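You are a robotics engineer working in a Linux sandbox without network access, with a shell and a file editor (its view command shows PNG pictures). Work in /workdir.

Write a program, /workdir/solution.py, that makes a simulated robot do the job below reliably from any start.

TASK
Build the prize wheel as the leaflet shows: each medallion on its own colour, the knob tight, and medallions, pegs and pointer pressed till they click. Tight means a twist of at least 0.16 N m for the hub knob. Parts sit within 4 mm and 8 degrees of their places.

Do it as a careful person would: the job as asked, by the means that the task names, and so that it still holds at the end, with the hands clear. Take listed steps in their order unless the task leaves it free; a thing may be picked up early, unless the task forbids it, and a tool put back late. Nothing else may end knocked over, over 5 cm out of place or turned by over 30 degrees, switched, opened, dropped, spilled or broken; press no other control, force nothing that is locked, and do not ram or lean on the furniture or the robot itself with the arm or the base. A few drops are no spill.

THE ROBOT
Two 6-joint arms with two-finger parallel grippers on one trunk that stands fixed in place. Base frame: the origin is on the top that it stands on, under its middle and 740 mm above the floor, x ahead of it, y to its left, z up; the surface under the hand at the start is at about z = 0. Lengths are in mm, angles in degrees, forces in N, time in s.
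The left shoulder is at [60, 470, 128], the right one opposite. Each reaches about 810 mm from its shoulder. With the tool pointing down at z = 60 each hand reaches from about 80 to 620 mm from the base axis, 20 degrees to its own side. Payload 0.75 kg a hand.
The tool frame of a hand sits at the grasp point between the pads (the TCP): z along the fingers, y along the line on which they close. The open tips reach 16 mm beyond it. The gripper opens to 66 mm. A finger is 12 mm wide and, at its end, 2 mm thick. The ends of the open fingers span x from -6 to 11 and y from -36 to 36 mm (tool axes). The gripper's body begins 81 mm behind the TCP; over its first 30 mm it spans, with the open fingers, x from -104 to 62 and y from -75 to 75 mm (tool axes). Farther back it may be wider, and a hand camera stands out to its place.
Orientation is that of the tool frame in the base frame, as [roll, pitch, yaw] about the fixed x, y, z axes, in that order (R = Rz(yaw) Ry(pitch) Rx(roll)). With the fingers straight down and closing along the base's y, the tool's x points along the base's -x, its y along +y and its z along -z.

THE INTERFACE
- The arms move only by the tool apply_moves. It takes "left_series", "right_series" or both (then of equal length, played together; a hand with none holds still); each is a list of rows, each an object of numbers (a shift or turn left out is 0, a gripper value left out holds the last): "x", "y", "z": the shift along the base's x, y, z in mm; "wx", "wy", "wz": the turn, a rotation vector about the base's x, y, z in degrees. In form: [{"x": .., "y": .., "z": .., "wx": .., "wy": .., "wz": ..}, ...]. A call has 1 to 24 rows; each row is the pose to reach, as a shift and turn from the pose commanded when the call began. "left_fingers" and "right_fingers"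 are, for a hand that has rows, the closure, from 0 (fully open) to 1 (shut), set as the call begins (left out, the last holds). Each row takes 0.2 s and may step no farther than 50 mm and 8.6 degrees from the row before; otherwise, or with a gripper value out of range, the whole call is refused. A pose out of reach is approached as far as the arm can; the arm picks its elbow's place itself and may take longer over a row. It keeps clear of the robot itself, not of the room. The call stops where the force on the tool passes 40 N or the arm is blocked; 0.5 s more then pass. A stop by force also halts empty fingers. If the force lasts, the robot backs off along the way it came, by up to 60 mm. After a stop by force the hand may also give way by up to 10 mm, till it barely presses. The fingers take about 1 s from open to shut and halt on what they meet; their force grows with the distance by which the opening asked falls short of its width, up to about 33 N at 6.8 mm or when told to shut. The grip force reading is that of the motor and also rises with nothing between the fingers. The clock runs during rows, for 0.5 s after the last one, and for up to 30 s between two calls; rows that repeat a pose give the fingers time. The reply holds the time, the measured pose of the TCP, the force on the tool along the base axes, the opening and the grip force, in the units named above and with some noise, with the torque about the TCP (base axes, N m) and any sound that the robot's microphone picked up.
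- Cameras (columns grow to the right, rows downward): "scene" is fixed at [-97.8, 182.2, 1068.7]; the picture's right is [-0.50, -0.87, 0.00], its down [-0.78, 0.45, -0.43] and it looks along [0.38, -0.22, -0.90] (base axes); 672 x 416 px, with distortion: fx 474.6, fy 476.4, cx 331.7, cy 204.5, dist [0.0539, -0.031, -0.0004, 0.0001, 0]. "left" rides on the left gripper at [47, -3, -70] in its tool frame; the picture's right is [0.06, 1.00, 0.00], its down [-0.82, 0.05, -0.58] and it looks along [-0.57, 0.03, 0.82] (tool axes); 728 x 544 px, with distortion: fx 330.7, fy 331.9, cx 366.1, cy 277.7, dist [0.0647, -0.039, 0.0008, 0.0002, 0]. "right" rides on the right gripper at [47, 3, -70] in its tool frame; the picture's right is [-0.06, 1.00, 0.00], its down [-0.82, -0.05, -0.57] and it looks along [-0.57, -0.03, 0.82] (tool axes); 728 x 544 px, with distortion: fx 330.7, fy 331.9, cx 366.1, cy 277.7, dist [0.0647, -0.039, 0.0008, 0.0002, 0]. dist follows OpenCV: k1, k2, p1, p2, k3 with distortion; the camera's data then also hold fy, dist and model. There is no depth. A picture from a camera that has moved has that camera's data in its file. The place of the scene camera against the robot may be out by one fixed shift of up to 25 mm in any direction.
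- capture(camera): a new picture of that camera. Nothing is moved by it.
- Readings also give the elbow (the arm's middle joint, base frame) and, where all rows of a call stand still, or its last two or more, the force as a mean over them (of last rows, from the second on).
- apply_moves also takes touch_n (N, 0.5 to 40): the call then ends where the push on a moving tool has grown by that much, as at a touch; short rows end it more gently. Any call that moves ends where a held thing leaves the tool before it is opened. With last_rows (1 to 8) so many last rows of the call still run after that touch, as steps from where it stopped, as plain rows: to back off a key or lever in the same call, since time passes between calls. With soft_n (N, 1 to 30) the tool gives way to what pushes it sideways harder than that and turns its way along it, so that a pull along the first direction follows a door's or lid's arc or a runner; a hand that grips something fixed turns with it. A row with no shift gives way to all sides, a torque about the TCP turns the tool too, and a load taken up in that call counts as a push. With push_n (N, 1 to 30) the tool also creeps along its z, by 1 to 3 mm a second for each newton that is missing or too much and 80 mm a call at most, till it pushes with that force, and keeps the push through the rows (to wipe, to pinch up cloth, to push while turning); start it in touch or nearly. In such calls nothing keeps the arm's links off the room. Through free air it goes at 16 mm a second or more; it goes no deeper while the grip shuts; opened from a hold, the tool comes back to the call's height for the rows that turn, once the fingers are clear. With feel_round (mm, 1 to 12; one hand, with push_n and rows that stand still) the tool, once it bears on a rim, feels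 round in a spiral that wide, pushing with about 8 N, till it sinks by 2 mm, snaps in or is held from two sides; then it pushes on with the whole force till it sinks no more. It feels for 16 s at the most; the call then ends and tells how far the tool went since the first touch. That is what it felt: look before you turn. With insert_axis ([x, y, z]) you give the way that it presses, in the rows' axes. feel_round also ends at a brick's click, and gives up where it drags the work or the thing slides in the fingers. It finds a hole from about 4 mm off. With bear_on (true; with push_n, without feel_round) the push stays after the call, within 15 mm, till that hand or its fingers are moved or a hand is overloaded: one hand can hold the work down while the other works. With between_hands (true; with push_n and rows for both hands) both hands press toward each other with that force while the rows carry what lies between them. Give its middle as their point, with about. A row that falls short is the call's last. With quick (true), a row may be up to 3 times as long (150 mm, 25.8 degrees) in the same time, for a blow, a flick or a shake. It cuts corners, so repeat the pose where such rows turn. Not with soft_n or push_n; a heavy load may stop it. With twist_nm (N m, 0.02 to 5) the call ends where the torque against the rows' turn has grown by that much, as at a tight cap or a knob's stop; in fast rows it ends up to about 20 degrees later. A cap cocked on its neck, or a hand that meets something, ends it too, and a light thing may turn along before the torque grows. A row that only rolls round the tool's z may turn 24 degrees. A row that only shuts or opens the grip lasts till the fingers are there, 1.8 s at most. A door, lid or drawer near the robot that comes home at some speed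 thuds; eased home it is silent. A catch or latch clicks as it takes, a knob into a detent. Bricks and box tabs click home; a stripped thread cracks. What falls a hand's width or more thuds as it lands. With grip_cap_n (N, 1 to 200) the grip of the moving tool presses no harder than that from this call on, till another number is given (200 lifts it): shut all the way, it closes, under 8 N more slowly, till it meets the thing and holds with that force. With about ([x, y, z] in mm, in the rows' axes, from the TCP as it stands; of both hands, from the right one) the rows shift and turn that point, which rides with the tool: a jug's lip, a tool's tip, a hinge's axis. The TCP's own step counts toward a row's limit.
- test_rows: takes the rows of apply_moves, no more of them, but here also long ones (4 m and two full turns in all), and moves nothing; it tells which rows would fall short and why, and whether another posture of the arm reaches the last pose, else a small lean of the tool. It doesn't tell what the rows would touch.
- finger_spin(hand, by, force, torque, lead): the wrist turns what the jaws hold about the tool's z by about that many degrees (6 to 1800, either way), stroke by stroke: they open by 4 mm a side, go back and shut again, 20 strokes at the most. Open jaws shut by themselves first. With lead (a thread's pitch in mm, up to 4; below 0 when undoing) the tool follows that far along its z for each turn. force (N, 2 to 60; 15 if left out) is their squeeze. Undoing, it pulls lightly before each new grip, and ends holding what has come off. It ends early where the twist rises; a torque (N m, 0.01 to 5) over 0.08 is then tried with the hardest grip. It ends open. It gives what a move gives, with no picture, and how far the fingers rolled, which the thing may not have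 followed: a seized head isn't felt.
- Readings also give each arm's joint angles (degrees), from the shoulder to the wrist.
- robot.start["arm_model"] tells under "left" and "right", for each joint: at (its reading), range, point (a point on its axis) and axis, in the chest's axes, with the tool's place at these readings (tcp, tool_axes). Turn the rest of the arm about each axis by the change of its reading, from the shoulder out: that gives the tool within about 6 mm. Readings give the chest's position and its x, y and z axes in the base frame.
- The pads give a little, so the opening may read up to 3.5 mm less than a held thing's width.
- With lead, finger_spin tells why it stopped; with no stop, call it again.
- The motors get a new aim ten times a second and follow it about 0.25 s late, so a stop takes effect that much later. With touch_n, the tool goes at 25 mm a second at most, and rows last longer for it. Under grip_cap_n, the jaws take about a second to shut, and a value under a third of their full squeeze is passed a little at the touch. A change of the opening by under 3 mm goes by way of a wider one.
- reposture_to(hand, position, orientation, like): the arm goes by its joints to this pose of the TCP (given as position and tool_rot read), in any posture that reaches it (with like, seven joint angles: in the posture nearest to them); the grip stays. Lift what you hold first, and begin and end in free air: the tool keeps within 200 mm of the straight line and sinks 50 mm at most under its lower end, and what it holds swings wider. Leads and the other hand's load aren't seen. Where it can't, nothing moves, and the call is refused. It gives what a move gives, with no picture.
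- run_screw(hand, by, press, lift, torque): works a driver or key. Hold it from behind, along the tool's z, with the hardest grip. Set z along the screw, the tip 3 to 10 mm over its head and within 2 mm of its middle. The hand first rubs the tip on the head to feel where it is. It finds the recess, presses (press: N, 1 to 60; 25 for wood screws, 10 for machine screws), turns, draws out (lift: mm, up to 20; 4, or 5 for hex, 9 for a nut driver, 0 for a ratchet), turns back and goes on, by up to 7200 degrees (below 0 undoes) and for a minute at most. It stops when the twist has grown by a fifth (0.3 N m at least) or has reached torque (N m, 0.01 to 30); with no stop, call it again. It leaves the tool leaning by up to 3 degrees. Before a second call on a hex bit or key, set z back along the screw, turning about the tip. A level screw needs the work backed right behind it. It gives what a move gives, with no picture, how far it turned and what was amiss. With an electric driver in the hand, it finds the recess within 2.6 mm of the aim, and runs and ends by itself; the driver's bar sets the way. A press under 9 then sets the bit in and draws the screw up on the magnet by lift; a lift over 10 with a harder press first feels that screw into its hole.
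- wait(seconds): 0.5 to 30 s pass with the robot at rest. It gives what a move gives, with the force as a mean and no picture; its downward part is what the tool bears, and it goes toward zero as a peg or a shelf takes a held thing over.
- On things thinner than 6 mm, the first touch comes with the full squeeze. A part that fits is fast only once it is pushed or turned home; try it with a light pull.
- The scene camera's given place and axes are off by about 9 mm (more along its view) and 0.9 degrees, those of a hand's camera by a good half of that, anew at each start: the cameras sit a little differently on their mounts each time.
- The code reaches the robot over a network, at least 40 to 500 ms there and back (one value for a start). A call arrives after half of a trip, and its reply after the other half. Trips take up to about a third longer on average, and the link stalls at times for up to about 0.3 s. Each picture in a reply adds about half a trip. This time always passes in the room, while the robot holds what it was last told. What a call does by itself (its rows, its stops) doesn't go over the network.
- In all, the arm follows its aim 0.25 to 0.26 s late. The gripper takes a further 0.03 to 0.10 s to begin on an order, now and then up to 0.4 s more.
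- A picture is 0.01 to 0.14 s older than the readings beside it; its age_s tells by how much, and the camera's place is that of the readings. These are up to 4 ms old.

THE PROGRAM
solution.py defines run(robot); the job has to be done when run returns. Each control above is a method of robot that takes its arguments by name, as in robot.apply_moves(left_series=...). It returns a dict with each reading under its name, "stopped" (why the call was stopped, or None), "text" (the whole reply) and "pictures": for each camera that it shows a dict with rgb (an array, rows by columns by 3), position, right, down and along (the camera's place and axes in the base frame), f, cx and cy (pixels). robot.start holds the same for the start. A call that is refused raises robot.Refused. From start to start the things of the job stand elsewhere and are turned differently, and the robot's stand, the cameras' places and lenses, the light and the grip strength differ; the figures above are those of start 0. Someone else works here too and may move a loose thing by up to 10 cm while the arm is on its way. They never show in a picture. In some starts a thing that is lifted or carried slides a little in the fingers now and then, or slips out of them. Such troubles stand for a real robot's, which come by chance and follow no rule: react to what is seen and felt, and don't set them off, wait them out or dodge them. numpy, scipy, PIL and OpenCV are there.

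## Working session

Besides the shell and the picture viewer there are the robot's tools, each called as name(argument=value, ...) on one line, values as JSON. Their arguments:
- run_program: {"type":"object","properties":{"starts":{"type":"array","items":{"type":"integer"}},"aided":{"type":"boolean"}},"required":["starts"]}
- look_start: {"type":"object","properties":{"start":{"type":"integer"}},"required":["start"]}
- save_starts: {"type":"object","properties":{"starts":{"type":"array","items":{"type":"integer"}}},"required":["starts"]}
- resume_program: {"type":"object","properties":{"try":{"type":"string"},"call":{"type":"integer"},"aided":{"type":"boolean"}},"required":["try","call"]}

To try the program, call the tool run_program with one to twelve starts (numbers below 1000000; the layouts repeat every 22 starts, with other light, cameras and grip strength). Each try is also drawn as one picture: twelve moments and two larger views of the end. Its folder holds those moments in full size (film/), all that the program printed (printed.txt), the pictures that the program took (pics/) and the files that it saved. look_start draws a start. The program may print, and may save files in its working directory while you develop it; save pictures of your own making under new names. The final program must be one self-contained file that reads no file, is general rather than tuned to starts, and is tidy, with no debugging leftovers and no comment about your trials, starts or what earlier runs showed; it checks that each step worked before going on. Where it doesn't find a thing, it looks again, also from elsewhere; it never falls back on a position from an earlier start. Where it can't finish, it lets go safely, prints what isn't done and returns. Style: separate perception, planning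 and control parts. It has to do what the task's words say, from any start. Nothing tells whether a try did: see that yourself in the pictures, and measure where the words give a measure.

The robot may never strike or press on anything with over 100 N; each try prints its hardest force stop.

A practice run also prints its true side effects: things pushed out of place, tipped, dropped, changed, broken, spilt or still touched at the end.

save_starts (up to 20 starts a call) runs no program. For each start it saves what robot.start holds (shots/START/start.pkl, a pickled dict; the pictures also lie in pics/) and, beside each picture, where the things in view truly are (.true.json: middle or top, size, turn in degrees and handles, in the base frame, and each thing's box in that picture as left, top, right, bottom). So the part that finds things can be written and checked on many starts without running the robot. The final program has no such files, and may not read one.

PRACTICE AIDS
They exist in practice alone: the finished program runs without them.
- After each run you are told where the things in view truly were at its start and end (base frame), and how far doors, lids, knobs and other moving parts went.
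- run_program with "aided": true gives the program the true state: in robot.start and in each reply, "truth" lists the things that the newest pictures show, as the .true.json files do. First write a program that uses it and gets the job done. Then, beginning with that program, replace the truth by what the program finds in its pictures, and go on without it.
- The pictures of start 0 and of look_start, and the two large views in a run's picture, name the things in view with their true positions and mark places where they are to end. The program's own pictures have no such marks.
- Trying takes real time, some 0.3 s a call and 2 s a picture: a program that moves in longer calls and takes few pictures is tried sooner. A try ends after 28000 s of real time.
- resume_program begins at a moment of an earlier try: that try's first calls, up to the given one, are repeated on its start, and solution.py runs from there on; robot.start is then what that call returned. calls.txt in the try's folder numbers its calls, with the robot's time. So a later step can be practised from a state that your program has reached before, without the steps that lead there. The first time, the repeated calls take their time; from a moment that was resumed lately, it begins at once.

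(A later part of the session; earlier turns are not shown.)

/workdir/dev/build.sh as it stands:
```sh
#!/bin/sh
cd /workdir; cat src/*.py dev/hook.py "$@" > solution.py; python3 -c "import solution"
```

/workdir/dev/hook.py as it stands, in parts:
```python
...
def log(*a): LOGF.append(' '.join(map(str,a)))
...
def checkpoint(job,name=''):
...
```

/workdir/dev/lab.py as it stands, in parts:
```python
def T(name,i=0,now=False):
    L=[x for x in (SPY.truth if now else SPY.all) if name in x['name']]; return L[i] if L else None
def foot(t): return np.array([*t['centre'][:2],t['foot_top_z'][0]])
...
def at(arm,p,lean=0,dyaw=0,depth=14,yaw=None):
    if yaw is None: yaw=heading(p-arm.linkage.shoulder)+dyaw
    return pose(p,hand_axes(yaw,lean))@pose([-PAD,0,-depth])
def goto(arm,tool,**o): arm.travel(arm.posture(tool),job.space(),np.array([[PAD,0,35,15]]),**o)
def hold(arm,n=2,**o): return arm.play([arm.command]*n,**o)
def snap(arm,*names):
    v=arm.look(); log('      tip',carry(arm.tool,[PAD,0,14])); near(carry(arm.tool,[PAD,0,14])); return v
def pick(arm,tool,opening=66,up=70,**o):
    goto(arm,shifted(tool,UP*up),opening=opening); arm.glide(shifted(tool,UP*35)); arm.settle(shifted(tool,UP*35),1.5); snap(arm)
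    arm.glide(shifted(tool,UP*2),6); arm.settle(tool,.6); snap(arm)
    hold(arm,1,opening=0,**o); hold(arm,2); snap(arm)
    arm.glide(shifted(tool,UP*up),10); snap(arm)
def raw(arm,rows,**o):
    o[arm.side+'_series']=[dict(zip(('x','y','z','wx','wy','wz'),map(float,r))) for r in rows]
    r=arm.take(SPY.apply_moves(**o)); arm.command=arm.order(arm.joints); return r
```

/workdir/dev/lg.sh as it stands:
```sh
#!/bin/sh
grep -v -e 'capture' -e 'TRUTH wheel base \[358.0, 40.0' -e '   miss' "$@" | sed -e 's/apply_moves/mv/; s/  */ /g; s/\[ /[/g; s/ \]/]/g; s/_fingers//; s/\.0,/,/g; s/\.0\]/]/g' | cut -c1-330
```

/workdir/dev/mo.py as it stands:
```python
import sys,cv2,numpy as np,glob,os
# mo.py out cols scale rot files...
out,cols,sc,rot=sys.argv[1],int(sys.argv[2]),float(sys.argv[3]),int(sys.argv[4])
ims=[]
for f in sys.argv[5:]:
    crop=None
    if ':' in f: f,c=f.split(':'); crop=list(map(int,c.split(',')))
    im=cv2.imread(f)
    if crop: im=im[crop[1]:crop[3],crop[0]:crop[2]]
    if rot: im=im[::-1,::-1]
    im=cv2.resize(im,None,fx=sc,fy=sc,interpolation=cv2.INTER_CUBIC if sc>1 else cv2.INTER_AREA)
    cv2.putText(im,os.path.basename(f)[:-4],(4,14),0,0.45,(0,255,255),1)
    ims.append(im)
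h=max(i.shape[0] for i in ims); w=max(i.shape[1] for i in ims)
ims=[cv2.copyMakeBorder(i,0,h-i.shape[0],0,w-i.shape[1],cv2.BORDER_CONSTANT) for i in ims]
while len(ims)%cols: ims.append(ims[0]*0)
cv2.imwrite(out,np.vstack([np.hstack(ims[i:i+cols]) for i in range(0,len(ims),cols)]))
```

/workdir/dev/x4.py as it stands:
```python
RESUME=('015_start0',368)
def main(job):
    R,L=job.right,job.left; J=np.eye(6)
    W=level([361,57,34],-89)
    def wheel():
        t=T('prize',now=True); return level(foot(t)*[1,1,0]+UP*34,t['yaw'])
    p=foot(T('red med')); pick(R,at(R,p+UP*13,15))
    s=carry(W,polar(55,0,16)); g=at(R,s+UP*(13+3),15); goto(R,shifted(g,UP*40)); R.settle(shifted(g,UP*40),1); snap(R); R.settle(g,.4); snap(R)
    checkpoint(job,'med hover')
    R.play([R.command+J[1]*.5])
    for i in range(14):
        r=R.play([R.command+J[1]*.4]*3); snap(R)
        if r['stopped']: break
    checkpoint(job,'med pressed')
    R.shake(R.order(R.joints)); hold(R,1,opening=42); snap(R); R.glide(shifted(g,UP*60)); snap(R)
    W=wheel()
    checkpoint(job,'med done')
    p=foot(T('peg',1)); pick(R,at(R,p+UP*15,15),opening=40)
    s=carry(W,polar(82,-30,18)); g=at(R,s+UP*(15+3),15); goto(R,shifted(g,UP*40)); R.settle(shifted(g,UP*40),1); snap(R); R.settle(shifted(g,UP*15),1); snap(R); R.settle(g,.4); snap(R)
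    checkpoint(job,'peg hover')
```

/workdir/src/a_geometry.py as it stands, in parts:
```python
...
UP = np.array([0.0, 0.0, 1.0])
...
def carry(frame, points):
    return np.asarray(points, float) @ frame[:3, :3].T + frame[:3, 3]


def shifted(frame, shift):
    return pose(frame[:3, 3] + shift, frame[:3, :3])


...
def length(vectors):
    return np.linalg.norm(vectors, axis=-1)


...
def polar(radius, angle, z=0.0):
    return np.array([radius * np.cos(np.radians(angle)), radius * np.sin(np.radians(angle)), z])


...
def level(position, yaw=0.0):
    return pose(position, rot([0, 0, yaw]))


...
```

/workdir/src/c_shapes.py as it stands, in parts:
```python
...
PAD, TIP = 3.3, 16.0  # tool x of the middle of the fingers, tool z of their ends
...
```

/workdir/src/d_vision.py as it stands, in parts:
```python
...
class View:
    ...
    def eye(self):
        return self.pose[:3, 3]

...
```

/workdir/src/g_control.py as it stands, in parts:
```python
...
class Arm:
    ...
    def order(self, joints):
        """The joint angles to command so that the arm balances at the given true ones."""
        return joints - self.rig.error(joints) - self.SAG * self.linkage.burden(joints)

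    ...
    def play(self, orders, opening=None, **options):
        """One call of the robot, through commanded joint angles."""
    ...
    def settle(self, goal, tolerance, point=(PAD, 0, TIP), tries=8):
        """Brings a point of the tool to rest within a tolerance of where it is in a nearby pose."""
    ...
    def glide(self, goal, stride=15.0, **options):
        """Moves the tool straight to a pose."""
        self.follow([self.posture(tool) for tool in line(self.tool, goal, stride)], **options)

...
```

```bash
cd /workdir && dev/lg.sh runs/016_start0/log.txt | grep -v -e settle -e 'mv [a-z]* \(8\|9\|1.\|2.\) {} ' | cut -c1-200| head -150; ls runs/016_start0/pics | grep png | tr '\n' ' '
```

```text
#369 mv right 9 {'right': 0.0} t 702.1 [165.4 -369.4 99.7] f [3.1 2.9 3.4] tq [-0.01 0.12 -0.05] op 65.8 0.0 
#370 mv right 3 {} t 703.5 [165.5 -369.7 62.3] f [-2.5 2.2 5.1] tq [-0.11 0.06 -0.11] op 65.8 0.0 
 tip [165.96 -376.32 47.48]
 T base [361, 37, 45] yaw -90 tilt 0 [0, 91]
 T wheel [361, 57, 50] yaw -89 tilt 0 [34, 66]
 T knob [361, 57, 76] yaw -144 tilt 0 [67, 85]
 T peg [332, -425, 15] yaw 98 tilt 0 [0, 30]
#374 mv right 6 {} t 710.6 [166.1 -372.3 43.4] f [-0.9 0.4 4.9] tq [-0.14 0.09 -0.05] op 65.8 0.1 ["right hand out of reach, approached as far as the arm can: row 4 (row 4: the arm would meet the robo
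 tip [165.9 -374.82 25.72]
 T bearing [361, 58, 28] yaw 135 tilt 0 [22, 34]
#384 mv right 1 {'right': 1.0} t 721.7 [173.4 -370.2 45.9] f [7.3 -1.9 8.1] tq [-0.19 0.72 0.1] op 0.0 24.2 
#385 mv right 2 {} t 723.0 [173.4 -370.1 45.9] f [7.3 -0.8 8.8] tq [-0.17 0.64 0.13] op 0.0 24.4 
 tip [172.71 -373.26 30.28]
 T pointer [509, -274, 10] yaw 30 tilt 0 [0, 19]
#387 mv right 6 {} t 725.6 [164.1 -371.9 105.6] f [-1.4 0.2 -6.2] tq [0.01 -0.11 -0.03] op 0.0 24.2 
 tip [163.16 -375.03 90.11]
 tip [362.78 1.16 106.48]
 tip [362.41 2.12 65.82]
CHECKPOINT 397 med hover
#398 mv right 1 {} t 746.9 [361. 6.5 80.5] f [-2. -1.9 2.3] tq [-0.14 0.06 -0.07] op 0.0 23.9 
#399 mv right 3 {} t 748.3 [360.9 6.6 79.1] f [-1.3 -0.8 3.3] tq [-0.14 0.08 -0.06] op 0.0 24.7 
 tip [362.88 2.76 64.69]
#401 mv right 3 {} t 750.3 [360.4 5.4 73.1] f [-2.2 -1.6 1.7] tq [-0.12 0.09 -0.04] op 0.0 24.0 
 tip [362.12 0.92 58.61]
#403 mv right 3 {} t 752.3 [360.2 5.3 70.2] f [-2.5 -4.6 1.] tq [-0.12 0.05 0.] op 0.0 24.2 
 tip [361.95 1.06 55.55]
#405 mv right 3 {} t 754.3 [360. 4.9 65.2] f [-6.2 -7.4 0.3] tq [0.06 -0.08 -0.05] op 0.0 23.9 
 tip [361.71 0.37 50.64]
#407 mv right 3 {} t 756.3 [359.8 4.4 61.1] f [-5.2 -7.2 0.9] tq [0.11 -0.07 -0.03] op 0.0 24.2 
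 tip [361.42 -0.21 46.78]
#409 mv right 3 {} t 758.2 [360.1 4.2 59.8] f [-5.1 -7.5 2.8] tq [-0.07 0.02 -0.05] op 0.0 24.6 
 tip [361.43 -0.24 45.45]
#411 mv right 3 {} t 760.2 [359.9 4.6 58.7] f [-6.7 -9.2 4.] tq [-0.04 -0.04 -0.02] op 0.0 24.4 
 tip [361.46 -0.02 44.47]
 T wheel [361, 57, 51] yaw -89 tilt 2 [32, 69]
#413 mv right 3 {} t 762.3 [360.2 5. 58.5] f [-6.7 -10. 5.6] tq [0.04 -0.02 -0.01] op 0.0 24.6 
 tip [361.87 0.53 44.23]
 T wheel [361, 57, 51] yaw -88 tilt 2 [32, 70]
#415 mv right 3 {} t 764.3 [360.4 5.1 58.4] f [-4.5 -6.2 9.8] tq [-0.17 0.16 -0.07] op 0.0 24.1 
 tip [362.1 0.62 44.14]
 T wheel [361, 57, 51] yaw -88 tilt 2 [31, 70]
#417 mv right 3 {} t 766.2 [361. 4.9 58.3] f [-4.9 -8. 12.3] tq [-0.11 0.16 -0.01] op 0.0 24.1 
 tip [362.49 0.62 43.98]
#419 mv right 3 {} t 768.1 [361.7 5.1 58.3] f [-6.1 -9.5 14.8] tq [-0.05 0.13 -0.01] op 0.0 24.2 
 tip [363.13 0.45 43.9]
 T wheel [361, 57, 51] yaw -87 tilt 2 [31, 70]
#421 mv right 3 {} t 770.1 [362.8 5. 58.3] f [-1.9 -3.4 18.] tq [-0.37 0.26 0.] op 0.0 24.4 
 tip [364.32 0.53 43.55]
 T wheel [361, 57, 51] yaw -86 tilt 2 [31, 70]
#423 mv right 3 {} t 772.1 [363.6 5.2 58.2] f [-8.2 -12.2 18.2] tq [-0.14 0.04 0.02] op 0.0 24.4 
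 tip [365.31 0.81 43.76]
 T wheel [361, 57, 51] yaw -85 tilt 2 [31, 70]
#425 mv right 3 {} t 774.1 [365. 5.3 58.1] f [-3.1 -4.7 23.8] tq [-0.44 0.24 0.02] op 0.0 24.3 
 tip [366.89 0.6 43.62]
 T wheel [361, 57, 51] yaw -84 tilt 2 [31, 70]
CHECKPOINT 426 med pressed
#428 mv right 1 {'right': 0.36} t 783.5 [365. 6. 60.1] f [-1.5 -1.5 -0.1] tq [0.1 -0.05 0.02] op 16.1 0.1 
 tip [366.57 1.56 45.66]
 T wheel [361, 57, 50] yaw -83 tilt 0 [34, 66]
#430 mv right 6 {} t 786.1 [359.9 6.6 136.4] f [-1. -0.4 -5.1] tq [0.03 -0.14 0.06] op 42.1 0.1 
 tip [361.56 2.23 122.01]
 T base [355, 30, 45] yaw -92 tilt 0 [0, 91]
 T wheel [356, 50, 50] yaw -86 tilt 0 [34, 66]
 T knob [356, 50, 76] yaw -146 tilt 0 [67, 85]
CHECKPOINT 431 med done
#432 mv right 14 {'right': 0.39} t 790.2 [192.7 -420.2 100.5] f [2.4 1.9 4.2] tq [0.02 0.1 0.09] op 39.8 0.1 
#433 mv right 3 {} t 791.7 [191. -422.6 63.6] f [-1.3 1.5 2.9] tq [-0.07 0.07 -0.03] op 39.8 0.1 
 tip [186.31 -424.63 46.76]
#443 mv right 5 {} t 803.4 [188.5 -422.2 62.4] f [3.4 2.9 -0.3] tq [0.03 -0.11 -0.01] op 39.8 0.1 ["right hand out of reach, approached as far as the arm can: row 1 (row 1: the arm would meet the robo
 tip [185.7 -423.87 45.54]
#453 mv right 1 {'right': 1.0} t 814.8 [188.2 -421.8 60.4] f [2.8 1.2 1.4] tq [0.01 0.15 0.01] op 0.0 25.9 
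#454 mv right 2 {} t 816.1 [188.1 -421.9 60.3] f [1.7 1.8 1.9] tq [-0.01 0.11 -0.02] op 0.0 24.7 
 tip [185.8 -424.04 44.93]
#456 mv right 5 {} t 818.4 [188.6 -422.9 120.6] f [-0.2 -2.3 -5.2] tq [0.09 -0.1 0.03] op 0.0 26.3 
 tip [186.45 -425.57 105.95]
 tip [321.03 -23.17 108.97]
 tip [321.12 -23.21 85.62]
 tip [321.5 -23.79 70.]
CHECKPOINT 472 peg hover
430_right.png 440_right.png 443_right.png 445_right.png 450_right.png 454_right.png 458_right.png 460_right.png 462_right.png 464_right.png 466_right.png 468_right.png 470_right.png 472_right.png 474_right.png 476_right.png 478_right.png 480_right.png 482_right.png 484_right.png 487_right.png 489_right.png 501_right.png 511_right.png 514_right.png 516_right.png 522_right.png 524_right.png 532_right.png 
```

```bash
cd /workdir && grep -e '^#374' -e '^#443' runs/016_start0/log.txt | cut -c100-; sed -i "s/red med/yellow med/; s/polar(55,0,16)/polar(55,60,16)/; s/T('peg',1)/T('peg',3)/; s/,15)/,20)/g" dev/x4.py; sed -i "s/hold(R,1,opening=42)/hold(R,4,opening=42)/; s/range(14)/range(18)/" dev/x4.py; cat dev/x4.py | grep -c ',20)'
dev/build.sh dev/lab.py dev/x4.py
```

```text
] op 65.8 0.1  ["right hand out of reach, approached as far as the arm can: row 4 (row 4: the arm would meet the robot's body; short by 4.0 mm and 0.0 degrees)"]
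] op 39.8 0.1  ["right hand out of reach, approached as far as the arm can: row 1 (row 1: the arm would meet the robot's body; short by 13.0 mm and 1.0 degrees)"]
4
```

resume_program(try="015_start0", call=368, aided=true)

```text
start 0: the program ran to its end; ended at 863 s after 102 calls; force stops 0; side effects: wheel peg is still touched; picture: runs/017_start0/film.png
truly, at the start (base frame, mm): wheel base middle [358.0, 40.0, 45.0], turned -90.0 degrees; nylon bearing middle [386.0, -299.0, 10.0], turned 112.0 degrees; prize wheel middle [373.0, 316.0, 20.0], turned -60.0 degrees; long spacer middle [495.0, 57.0, 29.0], turned -103.0 degrees; red medallion middle [165.0, -375.0, 11.0], turned -103.0 degrees; yellow medallion middle [366.0, -188.0, 15.0], turned -4.0 degrees; green medallion middle [407.0, -472.0, 11.0], turned 142.0 degrees; blue medallion middle [275.0, -468.0, 11.0], turned 102.0 degrees; white medallion middle [347.0, -471.0, 11.0], turned -126.0 degrees; hub knob middle [156.0, -165.0, 9.0], turned -68.0 degrees; black medallion middle [190.0, -267.0, 11.0], turned 89.0 degrees; brass peg middle [500.0, 141.0, 15.0], turned -75.0 degrees; brass peg middle [189.0, -424.0, 15.0], turned -10.0 degrees; brass peg middle [152.0, -117.0, 15.0], turned 141.0 degrees; brass peg middle [448.0, -316.0, 19.0], turned 136.0 degrees; brass peg middle [516.0, -355.0, 15.0], turned -59.0 degrees
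truly, at the end (base frame, mm): wheel base middle [361.0, 37.0, 45.0], turned -90.0 degrees; prize wheel middle [360.0, 58.0, 50.0], turned -78.0 degrees; long spacer middle [495.0, 57.0, 29.0], turned -103.0 degrees; red medallion middle [165.0, -375.0, 11.0], turned -103.0 degrees; yellow medallion middle [413.0, 41.0, 53.0], turned 8.0 degrees; green medallion middle [407.0, -472.0, 11.0], turned 142.0 degrees; blue medallion middle [275.0, -468.0, 11.0], turned 102.0 degrees; hub knob middle [361.0, 57.0, 76.0], turned -144.0 degrees; black medallion middle [190.0, -267.0, 11.0], turned 89.0 degrees; brass peg middle [500.0, 141.0, 15.0], turned -75.0 degrees; brass peg middle [189.0, -424.0, 15.0], turned -10.0 degrees; brass peg middle [152.0, -117.0, 15.0], turned 141.0 degrees; brass peg middle [335.0, -22.0, 70.0], turned 174.0 degrees; brass peg middle [516.0, -355.0, 15.0], turned -59.0 degrees; red pointer middle [509.0, -274.0, 10.0], turned 30.0 degrees; fittings tray middle [363.0, -260.0, 7.0], turned -90.0 degrees
calls 470 real 138 robot 135
```

```bash
cd /workdir && dev/lg.sh runs/017_start0/log.txt | grep -v -e settle -e 'mv [a-z]* \(8\|9\|1.\|2.\) {} ' | cut -c1-200| head -150; ls runs/017_start0/pics | grep png | tr '\n' ' '
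```

```text
#369 mv right 12 {'right': 0.0} t 702.7 [362.8 -182.6 101.1] f [1.2 1.8 3.9] tq [-0.08 0.07 -0.06] op 65.8 0.0 
#370 mv right 3 {} t 704.2 [364.3 -182.7 66.4] f [0.1 1.8 4.7] tq [-0.15 0.07 0.02] op 65.8 0.0 
 tip [366.56 -188.1 51.52]
 T base [361, 37, 45] yaw -90 tilt 0 [0, 91]
 T wheel [361, 57, 50] yaw -89 tilt 0 [34, 66]
 T knob [361, 57, 76] yaw -144 tilt 0 [67, 85]
 T peg [332, -425, 15] yaw 98 tilt 0 [0, 30]
#374 mv right 6 {} t 711.7 [366.4 -185.6 36.2] f [1.7 -0.2 3.6] tq [-0.08 0.08 0.07] op 65.8 0.1 
 tip [366.14 -188.77 16.23]
#381 mv right 1 {'right': 1.0} t 726.1 [364.6 -186.3 31.9] f [-0.9 -0.5 -0.2] tq [0.14 -0.06 -0.02] op 25.3 33.0 
#382 mv right 2 {} t 727.4 [364.7 -186.2 32.1] f [-0.3 -0.8 0.9] tq [0.11 -0.07 -0.03] op 25.3 32.2 
 tip [365.68 -188.89 16.52]
 tip [367.01 -187.73 87.53]
 T medallion [368, -187, 86] yaw -4 tilt 0 [75, 96]
#386 mv right 7 {} t 733.2 [405.4 34.5 123.4] f [-10.2 -14.9 -4.4] tq [0. -0.09 0.05] op 25.3 33.4 
 tip [410.18 30.41 104.69]
 T medallion [411, 31, 103] yaw 8 tilt 0 [92, 113]
 tip [409.53 30.1 63.33]
 T medallion [410, 31, 61] yaw 8 tilt 0 [51, 72]
CHECKPOINT 399 med hover
#400 mv right 1 {} t 763.2 [406.2 32.1 77.6] f [-8.5 -11.7 -2.1] tq [0.06 -0.06 -0.03] op 25.3 33.3 
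#401 mv right 3 {} t 764.6 [406.8 33. 78.2] f [-5.3 -6.6 1.5] tq [-0.15 0.06 -0.05] op 25.3 33.1 
 tip [409.34 29.95 63.44]
#403 mv right 3 {} t 766.6 [406.2 32.9 72.9] f [-9.4 -12.3 -0.8] tq [0.03 -0.04 -0.06] op 25.3 33.0 
 tip [408.73 29.74 58.26]
 T medallion [409, 30, 56] yaw 8 tilt 1 [45, 67]
#405 mv right 3 {} t 768.7 [406.2 32.8 70.5] f [-10.6 -13.3 -0.7] tq [0.08 -0.11 -0.09] op 25.3 33.3 
 tip [408.7 29.31 55.83]
 T medallion [409, 30, 54] yaw 8 tilt 1 [43, 64]
#407 mv right 3 {} t 770.7 [406.4 33.1 69.1] f [-9.6 -12.9 2.1] tq [0.16 -0.04 -0.02] op 25.3 33.4 ['heard: snap']
 tip [408.77 29.77 54.66]
 T wheel [361, 57, 50] yaw -89 tilt 1 [33, 67]
 T medallion [409, 31, 52] yaw 8 tilt 1 [42, 63]
#409 mv right 3 {} t 772.7 [406.8 33.9 69.1] f [-9.7 -12.8 4.9] tq [0.16 -0.02 0.] op 25.3 33.3 
 tip [409.03 30.3 54.57]
#411 mv right 3 {} t 774.6 [407.1 34.7 68.9] f [-7.7 -10.8 6.1] tq [0.2 0.17 0.13] op 25.3 33.4 
 tip [409.58 31.47 54.37]
 T wheel [361, 58, 50] yaw -88 tilt 1 [33, 67]
 T medallion [410, 32, 52] yaw 8 tilt 0 [42, 63]
#413 mv right 3 {} t 776.6 [407.3 35. 68.7] f [-7.1 -11.1 7.4] tq [0.08 0.12 0.02] op 25.3 33.0 
 tip [409.74 31.72 54.1]
 T wheel [361, 58, 50] yaw -87 tilt 1 [33, 68]
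 T medallion [410, 32, 52] yaw 8 tilt 1 [41, 63]
#415 mv right 3 {} t 778.5 [407.4 35.5 68.1] f [-7.2 -9.7 10.9] tq [0.11 0.16 0.03] op 25.3 33.1 
 tip [409.94 32.27 53.51]
 T wheel [361, 58, 50] yaw -87 tilt 1 [31, 70]
 T medallion [410, 33, 52] yaw 8 tilt 1 [41, 63]
#417 mv right 3 {} t 780.5 [408.3 36.8 67.7] f [2.6 3.6 15.2] tq [-0.12 0.26 0.04] op 25.3 33.1 
 tip [410.56 33.79 53.28]
 T wheel [361, 57, 51] yaw -85 tilt 2 [31, 70]
 T medallion [411, 34, 51] yaw 8 tilt 2 [40, 62]
#419 mv right 3 {} t 782.4 [408.3 36.9 67.6] f [-4.6 -5.8 14.9] tq [-0.04 0.25 0.04] op 25.3 33.2 
 tip [410.67 33.91 53.21]
#421 mv right 3 {} t 784.6 [408.5 37.6 67.7] f [-7.9 -9.9 16.] tq [0.09 0.17 0.06] op 25.3 33.2 
 tip [411.08 34.61 53.18]
 T wheel [361, 57, 51] yaw -84 tilt 2 [31, 71]
 T medallion [411, 35, 51] yaw 8 tilt 2 [40, 62]
#423 mv right 3 {} t 786.6 [409. 38.7 67.5] f [-8.7 -10.7 18.1] tq [0.24 0.05 0.06] op 25.3 33.1 
 tip [411.71 35.6 53.03]
 T wheel [361, 57, 51] yaw -83 tilt 2 [31, 71]
 T medallion [412, 36, 51] yaw 8 tilt 2 [40, 62]
#425 mv right 3 {} t 788.6 [409.5 39.5 67.4] f [-8.5 -11.7 18.3] tq [0.29 0.04 0.03] op 25.3 33.2 
 tip [411.93 36.42 52.99]
 T wheel [361, 57, 51] yaw -82 tilt 2 [30, 71]
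 T medallion [412, 37, 51] yaw 8 tilt 2 [40, 62]
#427 mv right 3 {} t 790.5 [409.7 39.8 67.4] f [-9.1 -13.1 21.7] tq [0.21 0.12 0.04] op 25.3 32.8 
 tip [412.05 36.75 52.93]
#429 mv right 3 {} t 792.5 [410. 40.2 67.2] f [-7.3 -10.5 24.2] tq [0.19 0.21 0.04] op 25.3 33.2 
 tip [412.33 37.51 52.91]
 T wheel [361, 57, 51] yaw -81 tilt 2 [30, 71]
 T medallion [412, 38, 51] yaw 8 tilt 2 [40, 62]
#431 mv right 3 {} t 794.5 [410.1 40.9 66.9] f [-11.6 -15.3 24.9] tq [0.3 0.14 0.04] op 25.3 32.8 
 tip [412.51 38.13 52.47]
 T wheel [361, 57, 51] yaw -80 tilt 2 [30, 71]
#433 mv right 3 {} t 796.6 [410.3 41.3 66.6] f [-11. -16.4 26.1] tq [0.16 0.08 -0.04] op 25.3 33.1 
 tip [412.83 38.48 52.12]
 T wheel [361, 58, 51] yaw -80 tilt 2 [30, 71]
 T medallion [413, 39, 51] yaw 8 tilt 2 [40, 62]
#435 mv right 3 {} t 798.6 [410.6 42.4 66.5] f [-0.1 1.3 32.6] tq [-0.12 0.45 0.07] op 25.3 32.9 
 tip [413.21 39.57 51.89]
 T wheel [361, 58, 51] yaw -79 tilt 2 [30, 71]
 T medallion [413, 40, 51] yaw 8 tilt 2 [40, 62]
CHECKPOINT 436 med pressed
#438 mv right 4 {'right': 0.36} t 804.7 [414.5 40.7 68.] f [1.6 0.8 -1.] tq [0.01 -0.18 0.08] op 42.4 0.0 
 tip [417.01 37.46 53.46]
 T wheel [360, 58, 50] yaw -78 tilt 0 [34, 66]
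 T medallion [413, 41, 53] yaw 8 tilt 0 [42, 63]
#440 mv right 5 {} t 807.1 [409.2 32.9 137.6] f [0.8 -0.3 -4.7] tq [0.01 -0.14 0.11] op 42.4 0.0 
 tip [411.64 29.77 124.23]
CHECKPOINT 441 med done
#442 mv right 10 {'right': 0.39} t 810.6 [449.9 -313.9 106.] f [7.8 4.3 -0.1] tq [-0.03 0.07 0.08] op 40.5 0.1 
#443 mv right 3 {} t 812.1 [448.9 -313.7 70.7] f [1.6 0.6 4.9] tq [-0.08 0.13 -0.09] op 40.5 0.1 
 tip [447.92 -315.26 53.83]
#446 mv right 6 {} t 817.2 [449.1 -313.7 38.3] f [1.6 -0.1 4.9] tq [-0.05 0.13 0.01] op 40.5 0.0 
 tip [447.61 -315.33 19.25]
#454 mv right 1 {'right': 1.0} t 834.0 [448. -312.6 35.1] f [0.9 1.4 -0.4] tq [-0.06 0.08 -0.07] op 10.5 33.0 
#455 mv right 2 {} t 835.3 [448.3 -312.5 35.3] f [2.1 2.6 0.8] tq [-0.03 0.14 -0.08] op 10.5 33.2 
 tip [448.15 -314.9 19.54]
 T peg [448, -314, 20] yaw 137 tilt 0 [5, 35]
#457 mv right 7 {} t 838.2 [448.3 -313.2 105.4] f [-0.9 0.1 -5.8] tq [0.07 -0.1 0.01] op 10.5 33.0 
 tip [448.12 -316.25 89.7]
 T peg [448, -315, 90] yaw 137 tilt 0 [75, 105]
 tip [335.5 -20.11 109.81]
 T peg [335, -22, 111] yaw 174 tilt 0 [96, 126]
 tip [335.86 -20.31 85.47]
 T peg [335, -22, 86] yaw 174 tilt 0 [71, 101]
 tip [335.46 -19.9 69.55]
 T peg [335, -22, 70] yaw 174 tilt 0 [55, 85]
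CHECKPOINT 470 peg hover
430_right.png 437_right.png 440_right.png 442_right.png 448_right.png 457_right.png 460_right.png 462_right.png 464_right.png 466_right.png 469_right.png 471_right.png 473_right.png 475_right.png 477_right.png 479_right.png 481_right.png 483_right.png 485_right.png 487_right.png 489_right.png 491_right.png 493_right.png 495_right.png 498_right.png 500_right.png 505_right.png 513_right.png 516_right.png 518_right.png 521_right.png 523_right.png 531_right.png 
```

```bash
cd /workdir && P=runs/017_start0/pics; python3 dev/mo.py out/a.png 4 1.0 0 $(for n in 430 440 448 457 464 500 505 513 516 521 523 531; do echo $P/${n}_right.png:165,20,565,350; done)
```

```text
(no output)
```

View /workdir/out/a.png

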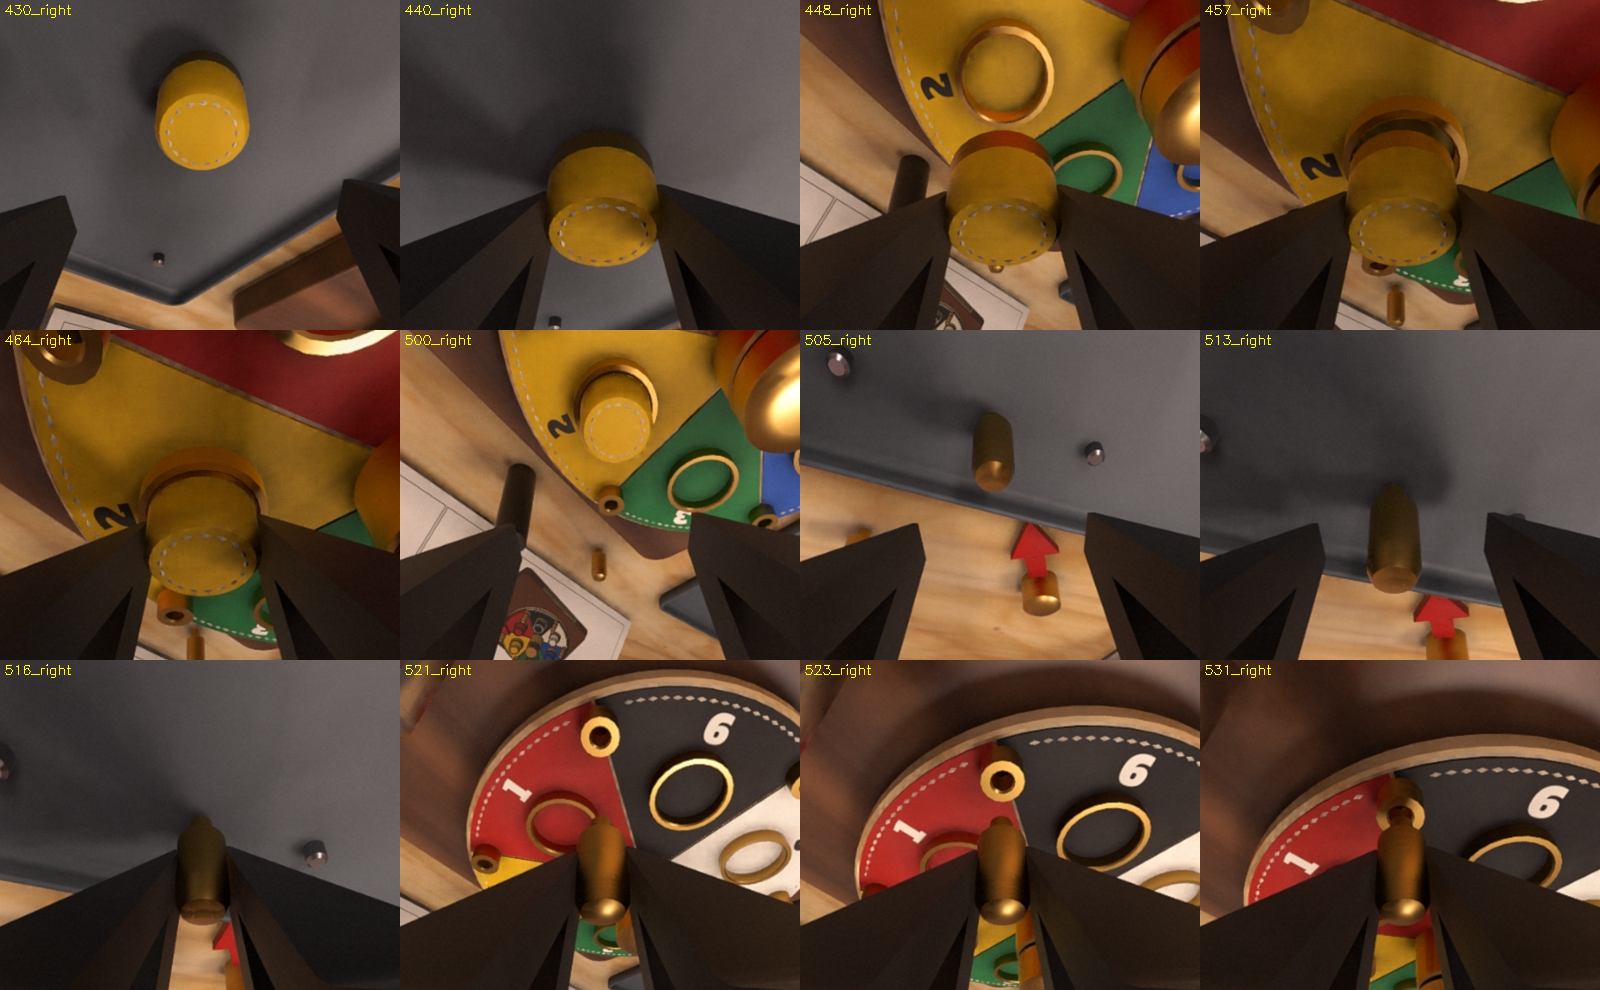

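```bash
cd /workdir && cat > dev/x4.py <<'E'
RESUME=('017_start0',470)
def main(job):
    R,L=job.right,job.left; J=np.eye(6); g0=R.tool; u=polar(1,58); v=polar(1,148)
    def sock():
        t=T('prize',now=True); return carry(level(foot(t)*[1,1,0]+UP*34,t['yaw']),polar(82,-30,16))
    snap(R)
    for du,dv in ((3,0),(-3,0),(0,3),(2,0),(-2,0),(0,-2),(1,0),(-1,0),(0,0)):
        s=sock(); log('=== OFFSET',du,dv,s)
        g=at(R,s+[.4,2,0]+u*du+v*dv+UP*(14.5+3),20); R.settle(g,.4); snap(R)
        for d in (1.4,.5,.5):
            r=R.play([R.command+J[1]*d*x for x in (.33,.66,1,1)]); snap(R)
            if 'snap' in r['text'] or carry(R.tool,[PAD,0,14])[2]<59.5: break
        R.glide(shifted(g,UP*6),3); snap(R)
        if 'snap' in r['text']:
            R.play([R.command-J[1]*x for x in (.33,.66,1,1)]); snap(R); break
E
dev/build.sh dev/lab.py dev/x4.py
```

```text
(no output)
```

resume_program(try="017_start0", call=470, aided=true)

```text
start 0: the program ran to its end; ended at 1082 s after 135 calls; force stops 0; side effects: wheel peg is still touched; picture: runs/018_start0/film.png
truly, at the start (base frame, mm): wheel base middle [358.0, 40.0, 45.0], turned -90.0 degrees; nylon bearing middle [386.0, -299.0, 10.0], turned 112.0 degrees; prize wheel middle [373.0, 316.0, 20.0], turned -60.0 degrees; long spacer middle [495.0, 57.0, 29.0], turned -103.0 degrees; red medallion middle [165.0, -375.0, 11.0], turned -103.0 degrees; yellow medallion middle [366.0, -188.0, 15.0], turned -4.0 degrees; green medallion middle [407.0, -472.0, 11.0], turned 142.0 degrees; blue medallion middle [275.0, -468.0, 11.0], turned 102.0 degrees; white medallion middle [347.0, -471.0, 11.0], turned -126.0 degrees; hub knob middle [156.0, -165.0, 9.0], turned -68.0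 degrees; black medallion middle [190.0, -267.0, 11.0], turned 89.0 degrees; brass peg middle [500.0, 141.0, 15.0], turned -75.0 degrees; brass peg middle [189.0, -424.0, 15.0], turned -10.0 degrees; brass peg middle [152.0, -117.0, 15.0], turned 141.0 degrees; brass peg middle [448.0, -316.0, 19.0], turned 136.0 degrees; brass peg middle [516.0, -355.0, 15.0], turned -59.0 degrees
truly, at the end (base frame, mm): wheel base middle [361.0, 38.0, 45.0], turned -90.0 degrees; prize wheel middle [361.0, 57.0, 50.0], turned -79.0 degrees; long spacer middle [495.0, 57.0, 29.0], turned -103.0 degrees; red medallion middle [165.0, -375.0, 11.0], turned -103.0 degrees; yellow medallion middle [412.0, 39.0, 53.0], turned 7.0 degrees; green medallion middle [407.0, -472.0, 11.0], turned 142.0 degrees; blue medallion middle [275.0, -468.0, 11.0], turned 102.0 degrees; hub knob middle [361.0, 58.0, 76.0], turned -144.0 degrees; black medallion middle [190.0, -267.0, 11.0], turned 89.0 degrees; brass peg middle [500.0, 141.0, 15.0], turned -75.0 degrees; brass peg middle [189.0, -424.0, 15.0], turned -10.0 degrees; brass peg middle [152.0, -117.0, 15.0], turned 141.0 degrees; brass peg middle [334.0, -19.0, 73.0], turned -178.0 degrees; brass peg middle [516.0, -355.0, 15.0], turned -59.0 degrees; red pointer middle [509.0, -274.0, 10.0], turned 30.0 degrees; fittings tray middle [363.0, -260.0, 7.0], turned -90.0 degrees
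calls 605 real 398 robot 265
```

```bash
cd /workdir && dev/lg.sh runs/018_start0/log.txt | grep -v -e settle -e 'mv [a-z]* \(8\|9\|1.\|2.\) {} ' | sed 's/tq [^]]*]//' | cut -c1-200| head -150
```

```text
 tip [335.36 -19.89 69.55]
 T base [361, 37, 45] yaw -90 tilt 0 [0, 91]
 T wheel [360, 58, 50] yaw -78 tilt 0 [34, 66]
 T medallion [413, 41, 53] yaw 8 tilt 0 [42, 63]
 T knob [361, 57, 76] yaw -144 tilt 0 [67, 85]
 T peg [335, -22, 70] yaw 174 tilt 0 [55, 85]
 T peg [332, -425, 15] yaw 98 tilt 0 [0, 30]
=== OFFSET 3 0 [334.66 -19.99 50.]
 tip [339.08 -17.21 65.54]
 T base [361, 38, 45] yaw -90 tilt 0 [0, 91]
 T wheel [361, 58, 50] yaw -77 tilt 0 [34, 66]
 T medallion [414, 42, 53] yaw 9 tilt 0 [42, 63]
 T knob [361, 58, 76] yaw -144 tilt 0 [67, 85]
 T peg [338, -19, 66] yaw 177 tilt 5 [51, 82]
#481 mv right 4 {} t 885.5 [335.7 -14.1 77.6] f [-5.3 -11.5 3.2]  op 10.6 33.6 
 tip [338.04 -17. 62.52]
 T wheel [361, 58, 50] yaw -78 tilt 1 [32, 69]
 T medallion [413, 41, 53] yaw 8 tilt 1 [42, 64]
 T peg [337, -19, 63] yaw 179 tilt 7 [47, 79]
#483 mv right 4 {} t 887.7 [335.9 -14. 76.2] f [-4.4 -9. 5.9]  op 10.6 32.6 
 tip [338.47 -16.79 60.88]
 T wheel [361, 57, 51] yaw -77 tilt 2 [31, 70]
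 T medallion [413, 41, 53] yaw 9 tilt 2 [42, 64]
 T peg [338, -19, 62] yaw 179 tilt 8 [46, 78]
#485 mv right 4 {} t 889.8 [336.8 -13.8 75.] f [-5.8 -12.6 10.2]  op 10.6 32.6 
 tip [339.21 -16.83 60.11]
 T wheel [361, 57, 51] yaw -77 tilt 2 [31, 71]
 T peg [338, -19, 61] yaw 179 tilt 10 [45, 77]
#487 mv right 5 {} t 892.3 [334.4 -12.8 80.7] f [1.2 -0.5 -8.8]  op 10.6 33.1 
 tip [336.84 -15.78 65.83]
 T wheel [361, 58, 51] yaw -79 tilt 2 [30, 71]
 T medallion [413, 40, 53] yaw 7 tilt 2 [42, 64]
 T peg [336, -18, 67] yaw 179 tilt 10 [50, 83]
=== OFFSET -3 0 [334.3 -19.53 50.]
 tip [334.8 -19.23 70.09]
 T wheel [361, 58, 50] yaw -79 tilt 0 [34, 66]
 T medallion [413, 40, 53] yaw 7 tilt 0 [42, 63]
 T peg [334, -21, 71] yaw 180 tilt 9 [55, 87]
#498 mv right 4 {} t 915.2 [332.1 -17. 79.3] f [-1.4 -3. 2.8]  op 10.6 33.0 
 tip [334.51 -19.66 64.12]
 T wheel [361, 58, 50] yaw -79 tilt 1 [33, 68]
 T medallion [413, 40, 53] yaw 7 tilt 1 [42, 64]
 T peg [334, -22, 65] yaw 180 tilt 9 [49, 81]
#500 mv right 4 {} t 917.3 [332.3 -16.7 78.] f [-3.9 -6.1 6.]  op 10.6 33.5 
 tip [334.99 -19.44 62.92]
 T wheel [361, 58, 51] yaw -79 tilt 2 [31, 71]
 T peg [334, -22, 64] yaw 180 tilt 9 [48, 80]
#502 mv right 4 {} t 919.5 [332.8 -16.2 77.7] f [-3.4 -4.2 8.6]  op 10.6 33.0 
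 tip [335.3 -18.88 62.61]
 T medallion [413, 40, 53] yaw 7 tilt 2 [42, 65]
 T peg [334, -21, 63] yaw 180 tilt 9 [47, 80]
#504 mv right 4 {} t 921.7 [332. -17.2 87.2] f [0.7 0.3 -5.7]  op 10.6 32.8 
 tip [334.22 -20.07 72.32]
 T peg [334, -22, 73] yaw 180 tilt 9 [57, 89]
=== OFFSET 0 3 [334.3 -19.53 50.]
 tip [333.1 -16.18 67.05]
 T peg [332, -18, 68] yaw 180 tilt 9 [52, 84]
#511 mv right 4 {} t 934.5 [330.7 -13.4 78.5] f [-5.4 -9.1 3.1]  op 10.6 32.7 
 tip [333.25 -15.94 63.34]
 T peg [332, -18, 64] yaw 180 tilt 9 [48, 80]
#513 mv right 4 {} t 936.6 [331.3 -12.5 77.9] f [-3.3 -6.1 7.2]  op 10.6 33.3 
 tip [333.84 -15.21 62.83]
 T medallion [413, 39, 54] yaw 7 tilt 2 [42, 65]
 T peg [333, -17, 64] yaw 180 tilt 9 [48, 80]
#515 mv right 4 {} t 938.7 [331.9 -12.2 75.6] f [-3.5 -8.2 7.3]  op 10.6 33.0 
 tip [334.36 -15.05 60.36]
 T wheel [361, 58, 51] yaw -80 tilt 2 [30, 71]
 T medallion [412, 38, 53] yaw 6 tilt 2 [42, 65]
 T peg [333, -17, 61] yaw 180 tilt 10 [45, 77]
#517 mv right 5 {} t 941.2 [331.5 -11.5 88.9] f [3.3 4. -4.6]  op 10.6 33.1 
 tip [334.01 -14.29 73.71]
 T wheel [361, 57, 50] yaw -81 tilt 0 [34, 66]
 T medallion [412, 38, 53] yaw 5 tilt 0 [42, 63]
 T peg [333, -16, 74] yaw 180 tilt 9 [58, 91]
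=== OFFSET 2 0 [331.61 -19.55 50.]
 tip [334.04 -16.24 67.15]
 T peg [333, -18, 68] yaw -180 tilt 9 [52, 84]
#525 mv right 4 {} t 956.6 [331.9 -12.8 78.7] f [-4.8 -7.5 0.9]  op 10.6 33.4 
 tip [334.14 -15.71 63.3]
 T wheel [361, 57, 50] yaw -80 tilt 0 [33, 67]
 T medallion [412, 38, 53] yaw 6 tilt 0 [42, 63]
 T peg [333, -18, 64] yaw -180 tilt 9 [48, 80]
#527 mv right 4 {} t 958.8 [332.3 -12.6 76.7] f [-2.9 -5.1 4.1]  op 10.6 33.5 
 tip [334.39 -15.31 61.4]
 T wheel [361, 58, 51] yaw -80 tilt 2 [31, 70]
 T medallion [412, 38, 53] yaw 6 tilt 2 [42, 64]
 T peg [334, -17, 62] yaw -180 tilt 9 [46, 78]
#529 mv right 4 {} t 961.0 [332.1 -12.5 75.6] f [-5.2 -7.9 8.4]  op 10.6 32.7 
 tip [334.26 -15.16 60.39]
 T wheel [361, 58, 51] yaw -80 tilt 2 [31, 71]
 T peg [334, -17, 61] yaw -180 tilt 9 [45, 77]
#531 mv right 5 {} t 963.4 [332.1 -12.4 88.3] f [2. 1.9 -4.8]  op 10.6 32.7 
 tip [334.39 -15.23 73.32]
 T wheel [361, 57, 50] yaw -80 tilt 0 [34, 66]
 T peg [334, -17, 74] yaw -180 tilt 9 [58, 90]
=== OFFSET -2 0 [332.95 -20.05 50.]
 tip [333.83 -20.44 68.11]
 T wheel [361, 58, 50] yaw -80 tilt 0 [34, 66]
 T medallion [412, 39, 53] yaw 6 tilt 0 [42, 63]
 T peg [333, -22, 69] yaw -180 tilt 8 [53, 85]
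#542 mv right 4 {} t 986.0 [331.3 -17.8 78.8] f [-4.4 -8. 2.4]  op 10.6 32.9 
 tip [333.66 -20.62 63.53]
 T medallion [412, 39, 53] yaw 6 tilt 2 [42, 64]
 T peg [333, -23, 64] yaw -180 tilt 9 [48, 80]
#544 mv right 4 {} t 988.2 [331.6 -17.1 78.] f [-4.3 -7.8 5.8]  op 10.6 32.8 
 tip [334. -19.95 62.91]
 T peg [333, -22, 64] yaw -180 tilt 9 [48, 80]
#546 mv right 4 {} t 990.4 [332.1 -16.7 77.6] f [-4.1 -8.3 9.4]  op 10.6 33.0 
 tip [334.46 -18.91 62.59]
 T peg [334, -21, 64] yaw -180 tilt 9 [47, 80]
#548 mv right 4 {} t 992.6 [330.5 -17.1 87.3] f [1.2 -0.4 -6.]  op 10.6 32.4 
 tip [332.93 -19.79 72.09]
 T medallion [413, 39, 53] yaw 6 tilt 0 [42, 63]
 T peg [332, -22, 73] yaw 180 tilt 9 [57, 89]
=== OFFSET 0 -2 [332.95 -19.05 50.]
 tip [336.41 -16.93 67.06]
 T peg [336, -19, 68] yaw -180 tilt 8 [52, 84]
#559 mv right 4 {} t 1015.5 [333.5 -15.3 78.6] f [-3.3 -4.3 3.3]  op 10.6 33.5 
 tip [335.98 -18.26 63.21]
 T peg [335, -20, 64] yaw -180 tilt 9 [48, 80]
#561 mv right 4 {} t 1017.8 [333.7 -14.8 78.2] f [-3.3 -5.6 5.6]  op 10.6 33.0 
 tip [336.35 -17.89 62.97]
#563 mv right 4 {} t 1020.0 [333.8 -13.6 75.6] f [-4.1 -6.8 5.7]  op 10.6 33.1 
 tip [336.56 -16.55 60.36]
 T peg [336, -18, 61] yaw -179 tilt 7 [46, 77]
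#565 mv right 5 {} t 1022.3 [333.1 -14.7 87.] f [-0.1 -1.2 -6.4]  op 10.6 33.6 
 tip [336.01 -16.6 74.91]
 T wheel [361, 57, 50] yaw -79 tilt 0 [34, 66]
 T medallion [413, 39, 53] yaw 7 tilt 0 [42, 63]
 T peg [335, -18, 75] yaw -179 tilt 7 [60, 91]
=== OFFSET 1 0 [334.3 -20.53 50.]
 tip [335.43 -17.57 67.12]
 T peg [335, -19, 68] yaw -178 tilt 3 [53, 84]
#575 mv right 4 {} t 1042.3 [333.4 -14.5 78.6] f [-3.7 -5.4 2.5]  op 10.6 33.0 
 tip [335.66 -17.41 63.42]
 T peg [335, -19, 64] yaw -178 tilt 3 [49, 80]
#577 mv right 4 {} t 1044.5 [333.5 -14.6 76.4] f [-5.8 -8.3 3.]  op 10.6 32.9 
 tip [335.69 -17.43 61.26]
 T wheel [361, 57, 51] yaw -79 tilt 2 [31, 70]
 T peg [335, -19, 62] yaw -178 tilt 4 [47, 78]
#579 mv right 4 {} t 1046.7 [333.6 -14.7 75.2] f [-3.9 -5.7 7.7]  op 10.6 33.2 
 tip [335.94 -17.43 60.04]
 T wheel [361, 57, 51] yaw -79 tilt 2 [31, 71]
 T peg [335, -19, 61] yaw -178 tilt 4 [46, 77]
#581 mv right 5 {} t 1049.2 [333.6 -14.3 88.9] f [2.3 4.3 -4.4]  op 10.6 32.9 
 tip [336.49 -16.51 75.47]
 T peg [336, -18, 76] yaw -178 tilt 3 [61, 92]
=== OFFSET -1 0 [334.3 -20.53 50.]
 tip [335.19 -18.76 67.38]
 T peg [334, -21, 68] yaw -178 tilt 3 [53, 84]
```

```bash
cd /workdir && cat >> dev/lab.py <<'E'
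def sock(a):
    t=T('prize',now=True); return carry(level(foot(t)*[1,1,0]+UP*34,t['yaw']),polar(82,a,16))
def held(arm):
    p=carry(arm.tool,[PAD,0,14]); t=min(SPY.truth,key=lambda t:length(t['centre']-p)); return foot(t)
E
cat > dev/x4.py <<'E'
RESUME=('017_start0',470)
def main(job):
    R,L=job.right,job.left; J=np.eye(6); g0=R.tool; u=polar(1,58); v=polar(1,148)
    snap(R)
    s=sock(-30); g=at(R,s+[.6,2,0]+UP*(14.5+7),20); R.settle(g,.4); snap(R)
    for d in (1.4,)+(.5,)*12:
        r=R.play([R.command+J[1]*d*x for x in (.33,.66,1,1)]); snap(R)
        if 'snap' in r['text']: break
    R.play([R.order(R.joints)]*2); hold(R,4,opening=25); R.glide(shifted(R.tool,UP*50)); snap(R)
    checkpoint(job,'peg done')
    p=foot(T('peg',4)); pick(R,at(R,p+UP*13,20),opening=40)
    s=sock(30); g=at(R,s+UP*(13+7),20); goto(R,shifted(g,UP*40)); R.settle(shifted(g,UP*15),1); snap(R); g=shifted(R.tool,s+UP*7-held(R)); R.settle(g,.4); snap(R)
    checkpoint(job,'peg hover')
    R.settle(shifted(g,[2,0,0]),.4); snap(R)
    r=raw(R,[(0,0,0)]*5,push_n=15,feel_round=4,insert_axis=[0,0,-1]); snap(R)
    hold(R,4); snap(R)
    hold(R,4,opening=25); R.glide(shifted(R.tool,UP*50)); snap(R)
E
dev/build.sh dev/lab.py dev/x4.py
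```

```text
(no output)
```

resume_program(try="017_start0", call=470, aided=true)

```text
start 0: the program ran to its end; ended at 972 s after 55 calls; force stops 0; side effects: none; picture: runs/019_start0/film.png
truly, at the start (base frame, mm): wheel base middle [358.0, 40.0, 45.0], turned -90.0 degrees; nylon bearing middle [386.0, -299.0, 10.0], turned 112.0 degrees; prize wheel middle [373.0, 316.0, 20.0], turned -60.0 degrees; long spacer middle [495.0, 57.0, 29.0], turned -103.0 degrees; red medallion middle [165.0, -375.0, 11.0], turned -103.0 degrees; yellow medallion middle [366.0, -188.0, 15.0], turned -4.0 degrees; green medallion middle [407.0, -472.0, 11.0], turned 142.0 degrees; blue medallion middle [275.0, -468.0, 11.0], turned 102.0 degrees; white medallion middle [347.0, -471.0, 11.0], turned -126.0 degrees; hub knob middle [156.0, -165.0, 9.0], turned -68.0 degrees; black medallion middle [190.0, -267.0, 11.0], turned 89.0 degrees; brass peg middle [500.0, 141.0, 15.0], turned -75.0 degrees; brass peg middle [189.0, -424.0, 15.0], turned -10.0 degrees; brass peg middle [152.0, -117.0, 15.0], turned 141.0 degrees; brass peg middle [448.0, -316.0, 19.0], turned 136.0 degrees; brass peg middle [516.0, -355.0, 15.0], turned -59.0 degrees
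truly, at the end (base frame, mm): wheel base middle [361.0, 37.0, 45.0], turned -90.0 degrees; prize wheel middle [361.0, 57.0, 50.0], turned -79.0 degrees; long spacer middle [495.0, 57.0, 29.0], turned -103.0 degrees; red medallion middle [165.0, -375.0, 11.0], turned -103.0 degrees; yellow medallion middle [413.0, 39.0, 53.0], turned 7.0 degrees; green medallion middle [407.0, -472.0, 11.0], turned 142.0 degrees; hub knob middle [361.0, 57.0, 76.0], turned -144.0 degrees; black medallion middle [190.0, -267.0, 11.0], turned 89.0 degrees; brass peg middle [500.0, 141.0, 15.0], turned -75.0 degrees; brass peg middle [189.0, -424.0, 15.0], turned -10.0 degrees; brass peg middle [152.0, -117.0, 15.0], turned 141.0 degrees; brass peg middle [335.0, -19.0, 58.0], turned 173.0 degrees; brass peg middle [434.0, -40.0, 28.0], turned -47.0 degrees; red pointer middle [509.0, -274.0, 10.0], turned 30.0 degrees; leaflet middle [635.0, 38.0, 133.0], turned -91.0 degrees; fittings tray middle [363.0, -260.0, 7.0], turned -90.0 degrees
e 1063, in run
    main(job)
    ~~~~^^^^^
  File "solution.py", line 1116, in main
    hold(R,4,opening=25); R.glide(shifted(R.tool,UP*50)); snap(R)
                          ~~~~~~~^^^^^^^^^^^^^^^^^^^^^^^
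  File "solution.py", line 923, in glide
    self.follow([self.posture(tool) for tool in line(self.tool, goal, stride)], **options)
    ~~~~~~~~~~~^^^^^^^^^^^^^^^^^^^^^^^^^^^^^^^^^^^^^^^^^^^^^^^^^^^^^^^^^^^^^^^^^^^^^^^^^^^
  File "solution.py", line 889, in follow
    raise Setback(f"the {self.side} arm was held up ({reply['stopped']})")
<run_path>.Setback: the right arm was held up (None)

calls 525 real 112 robot 111
```

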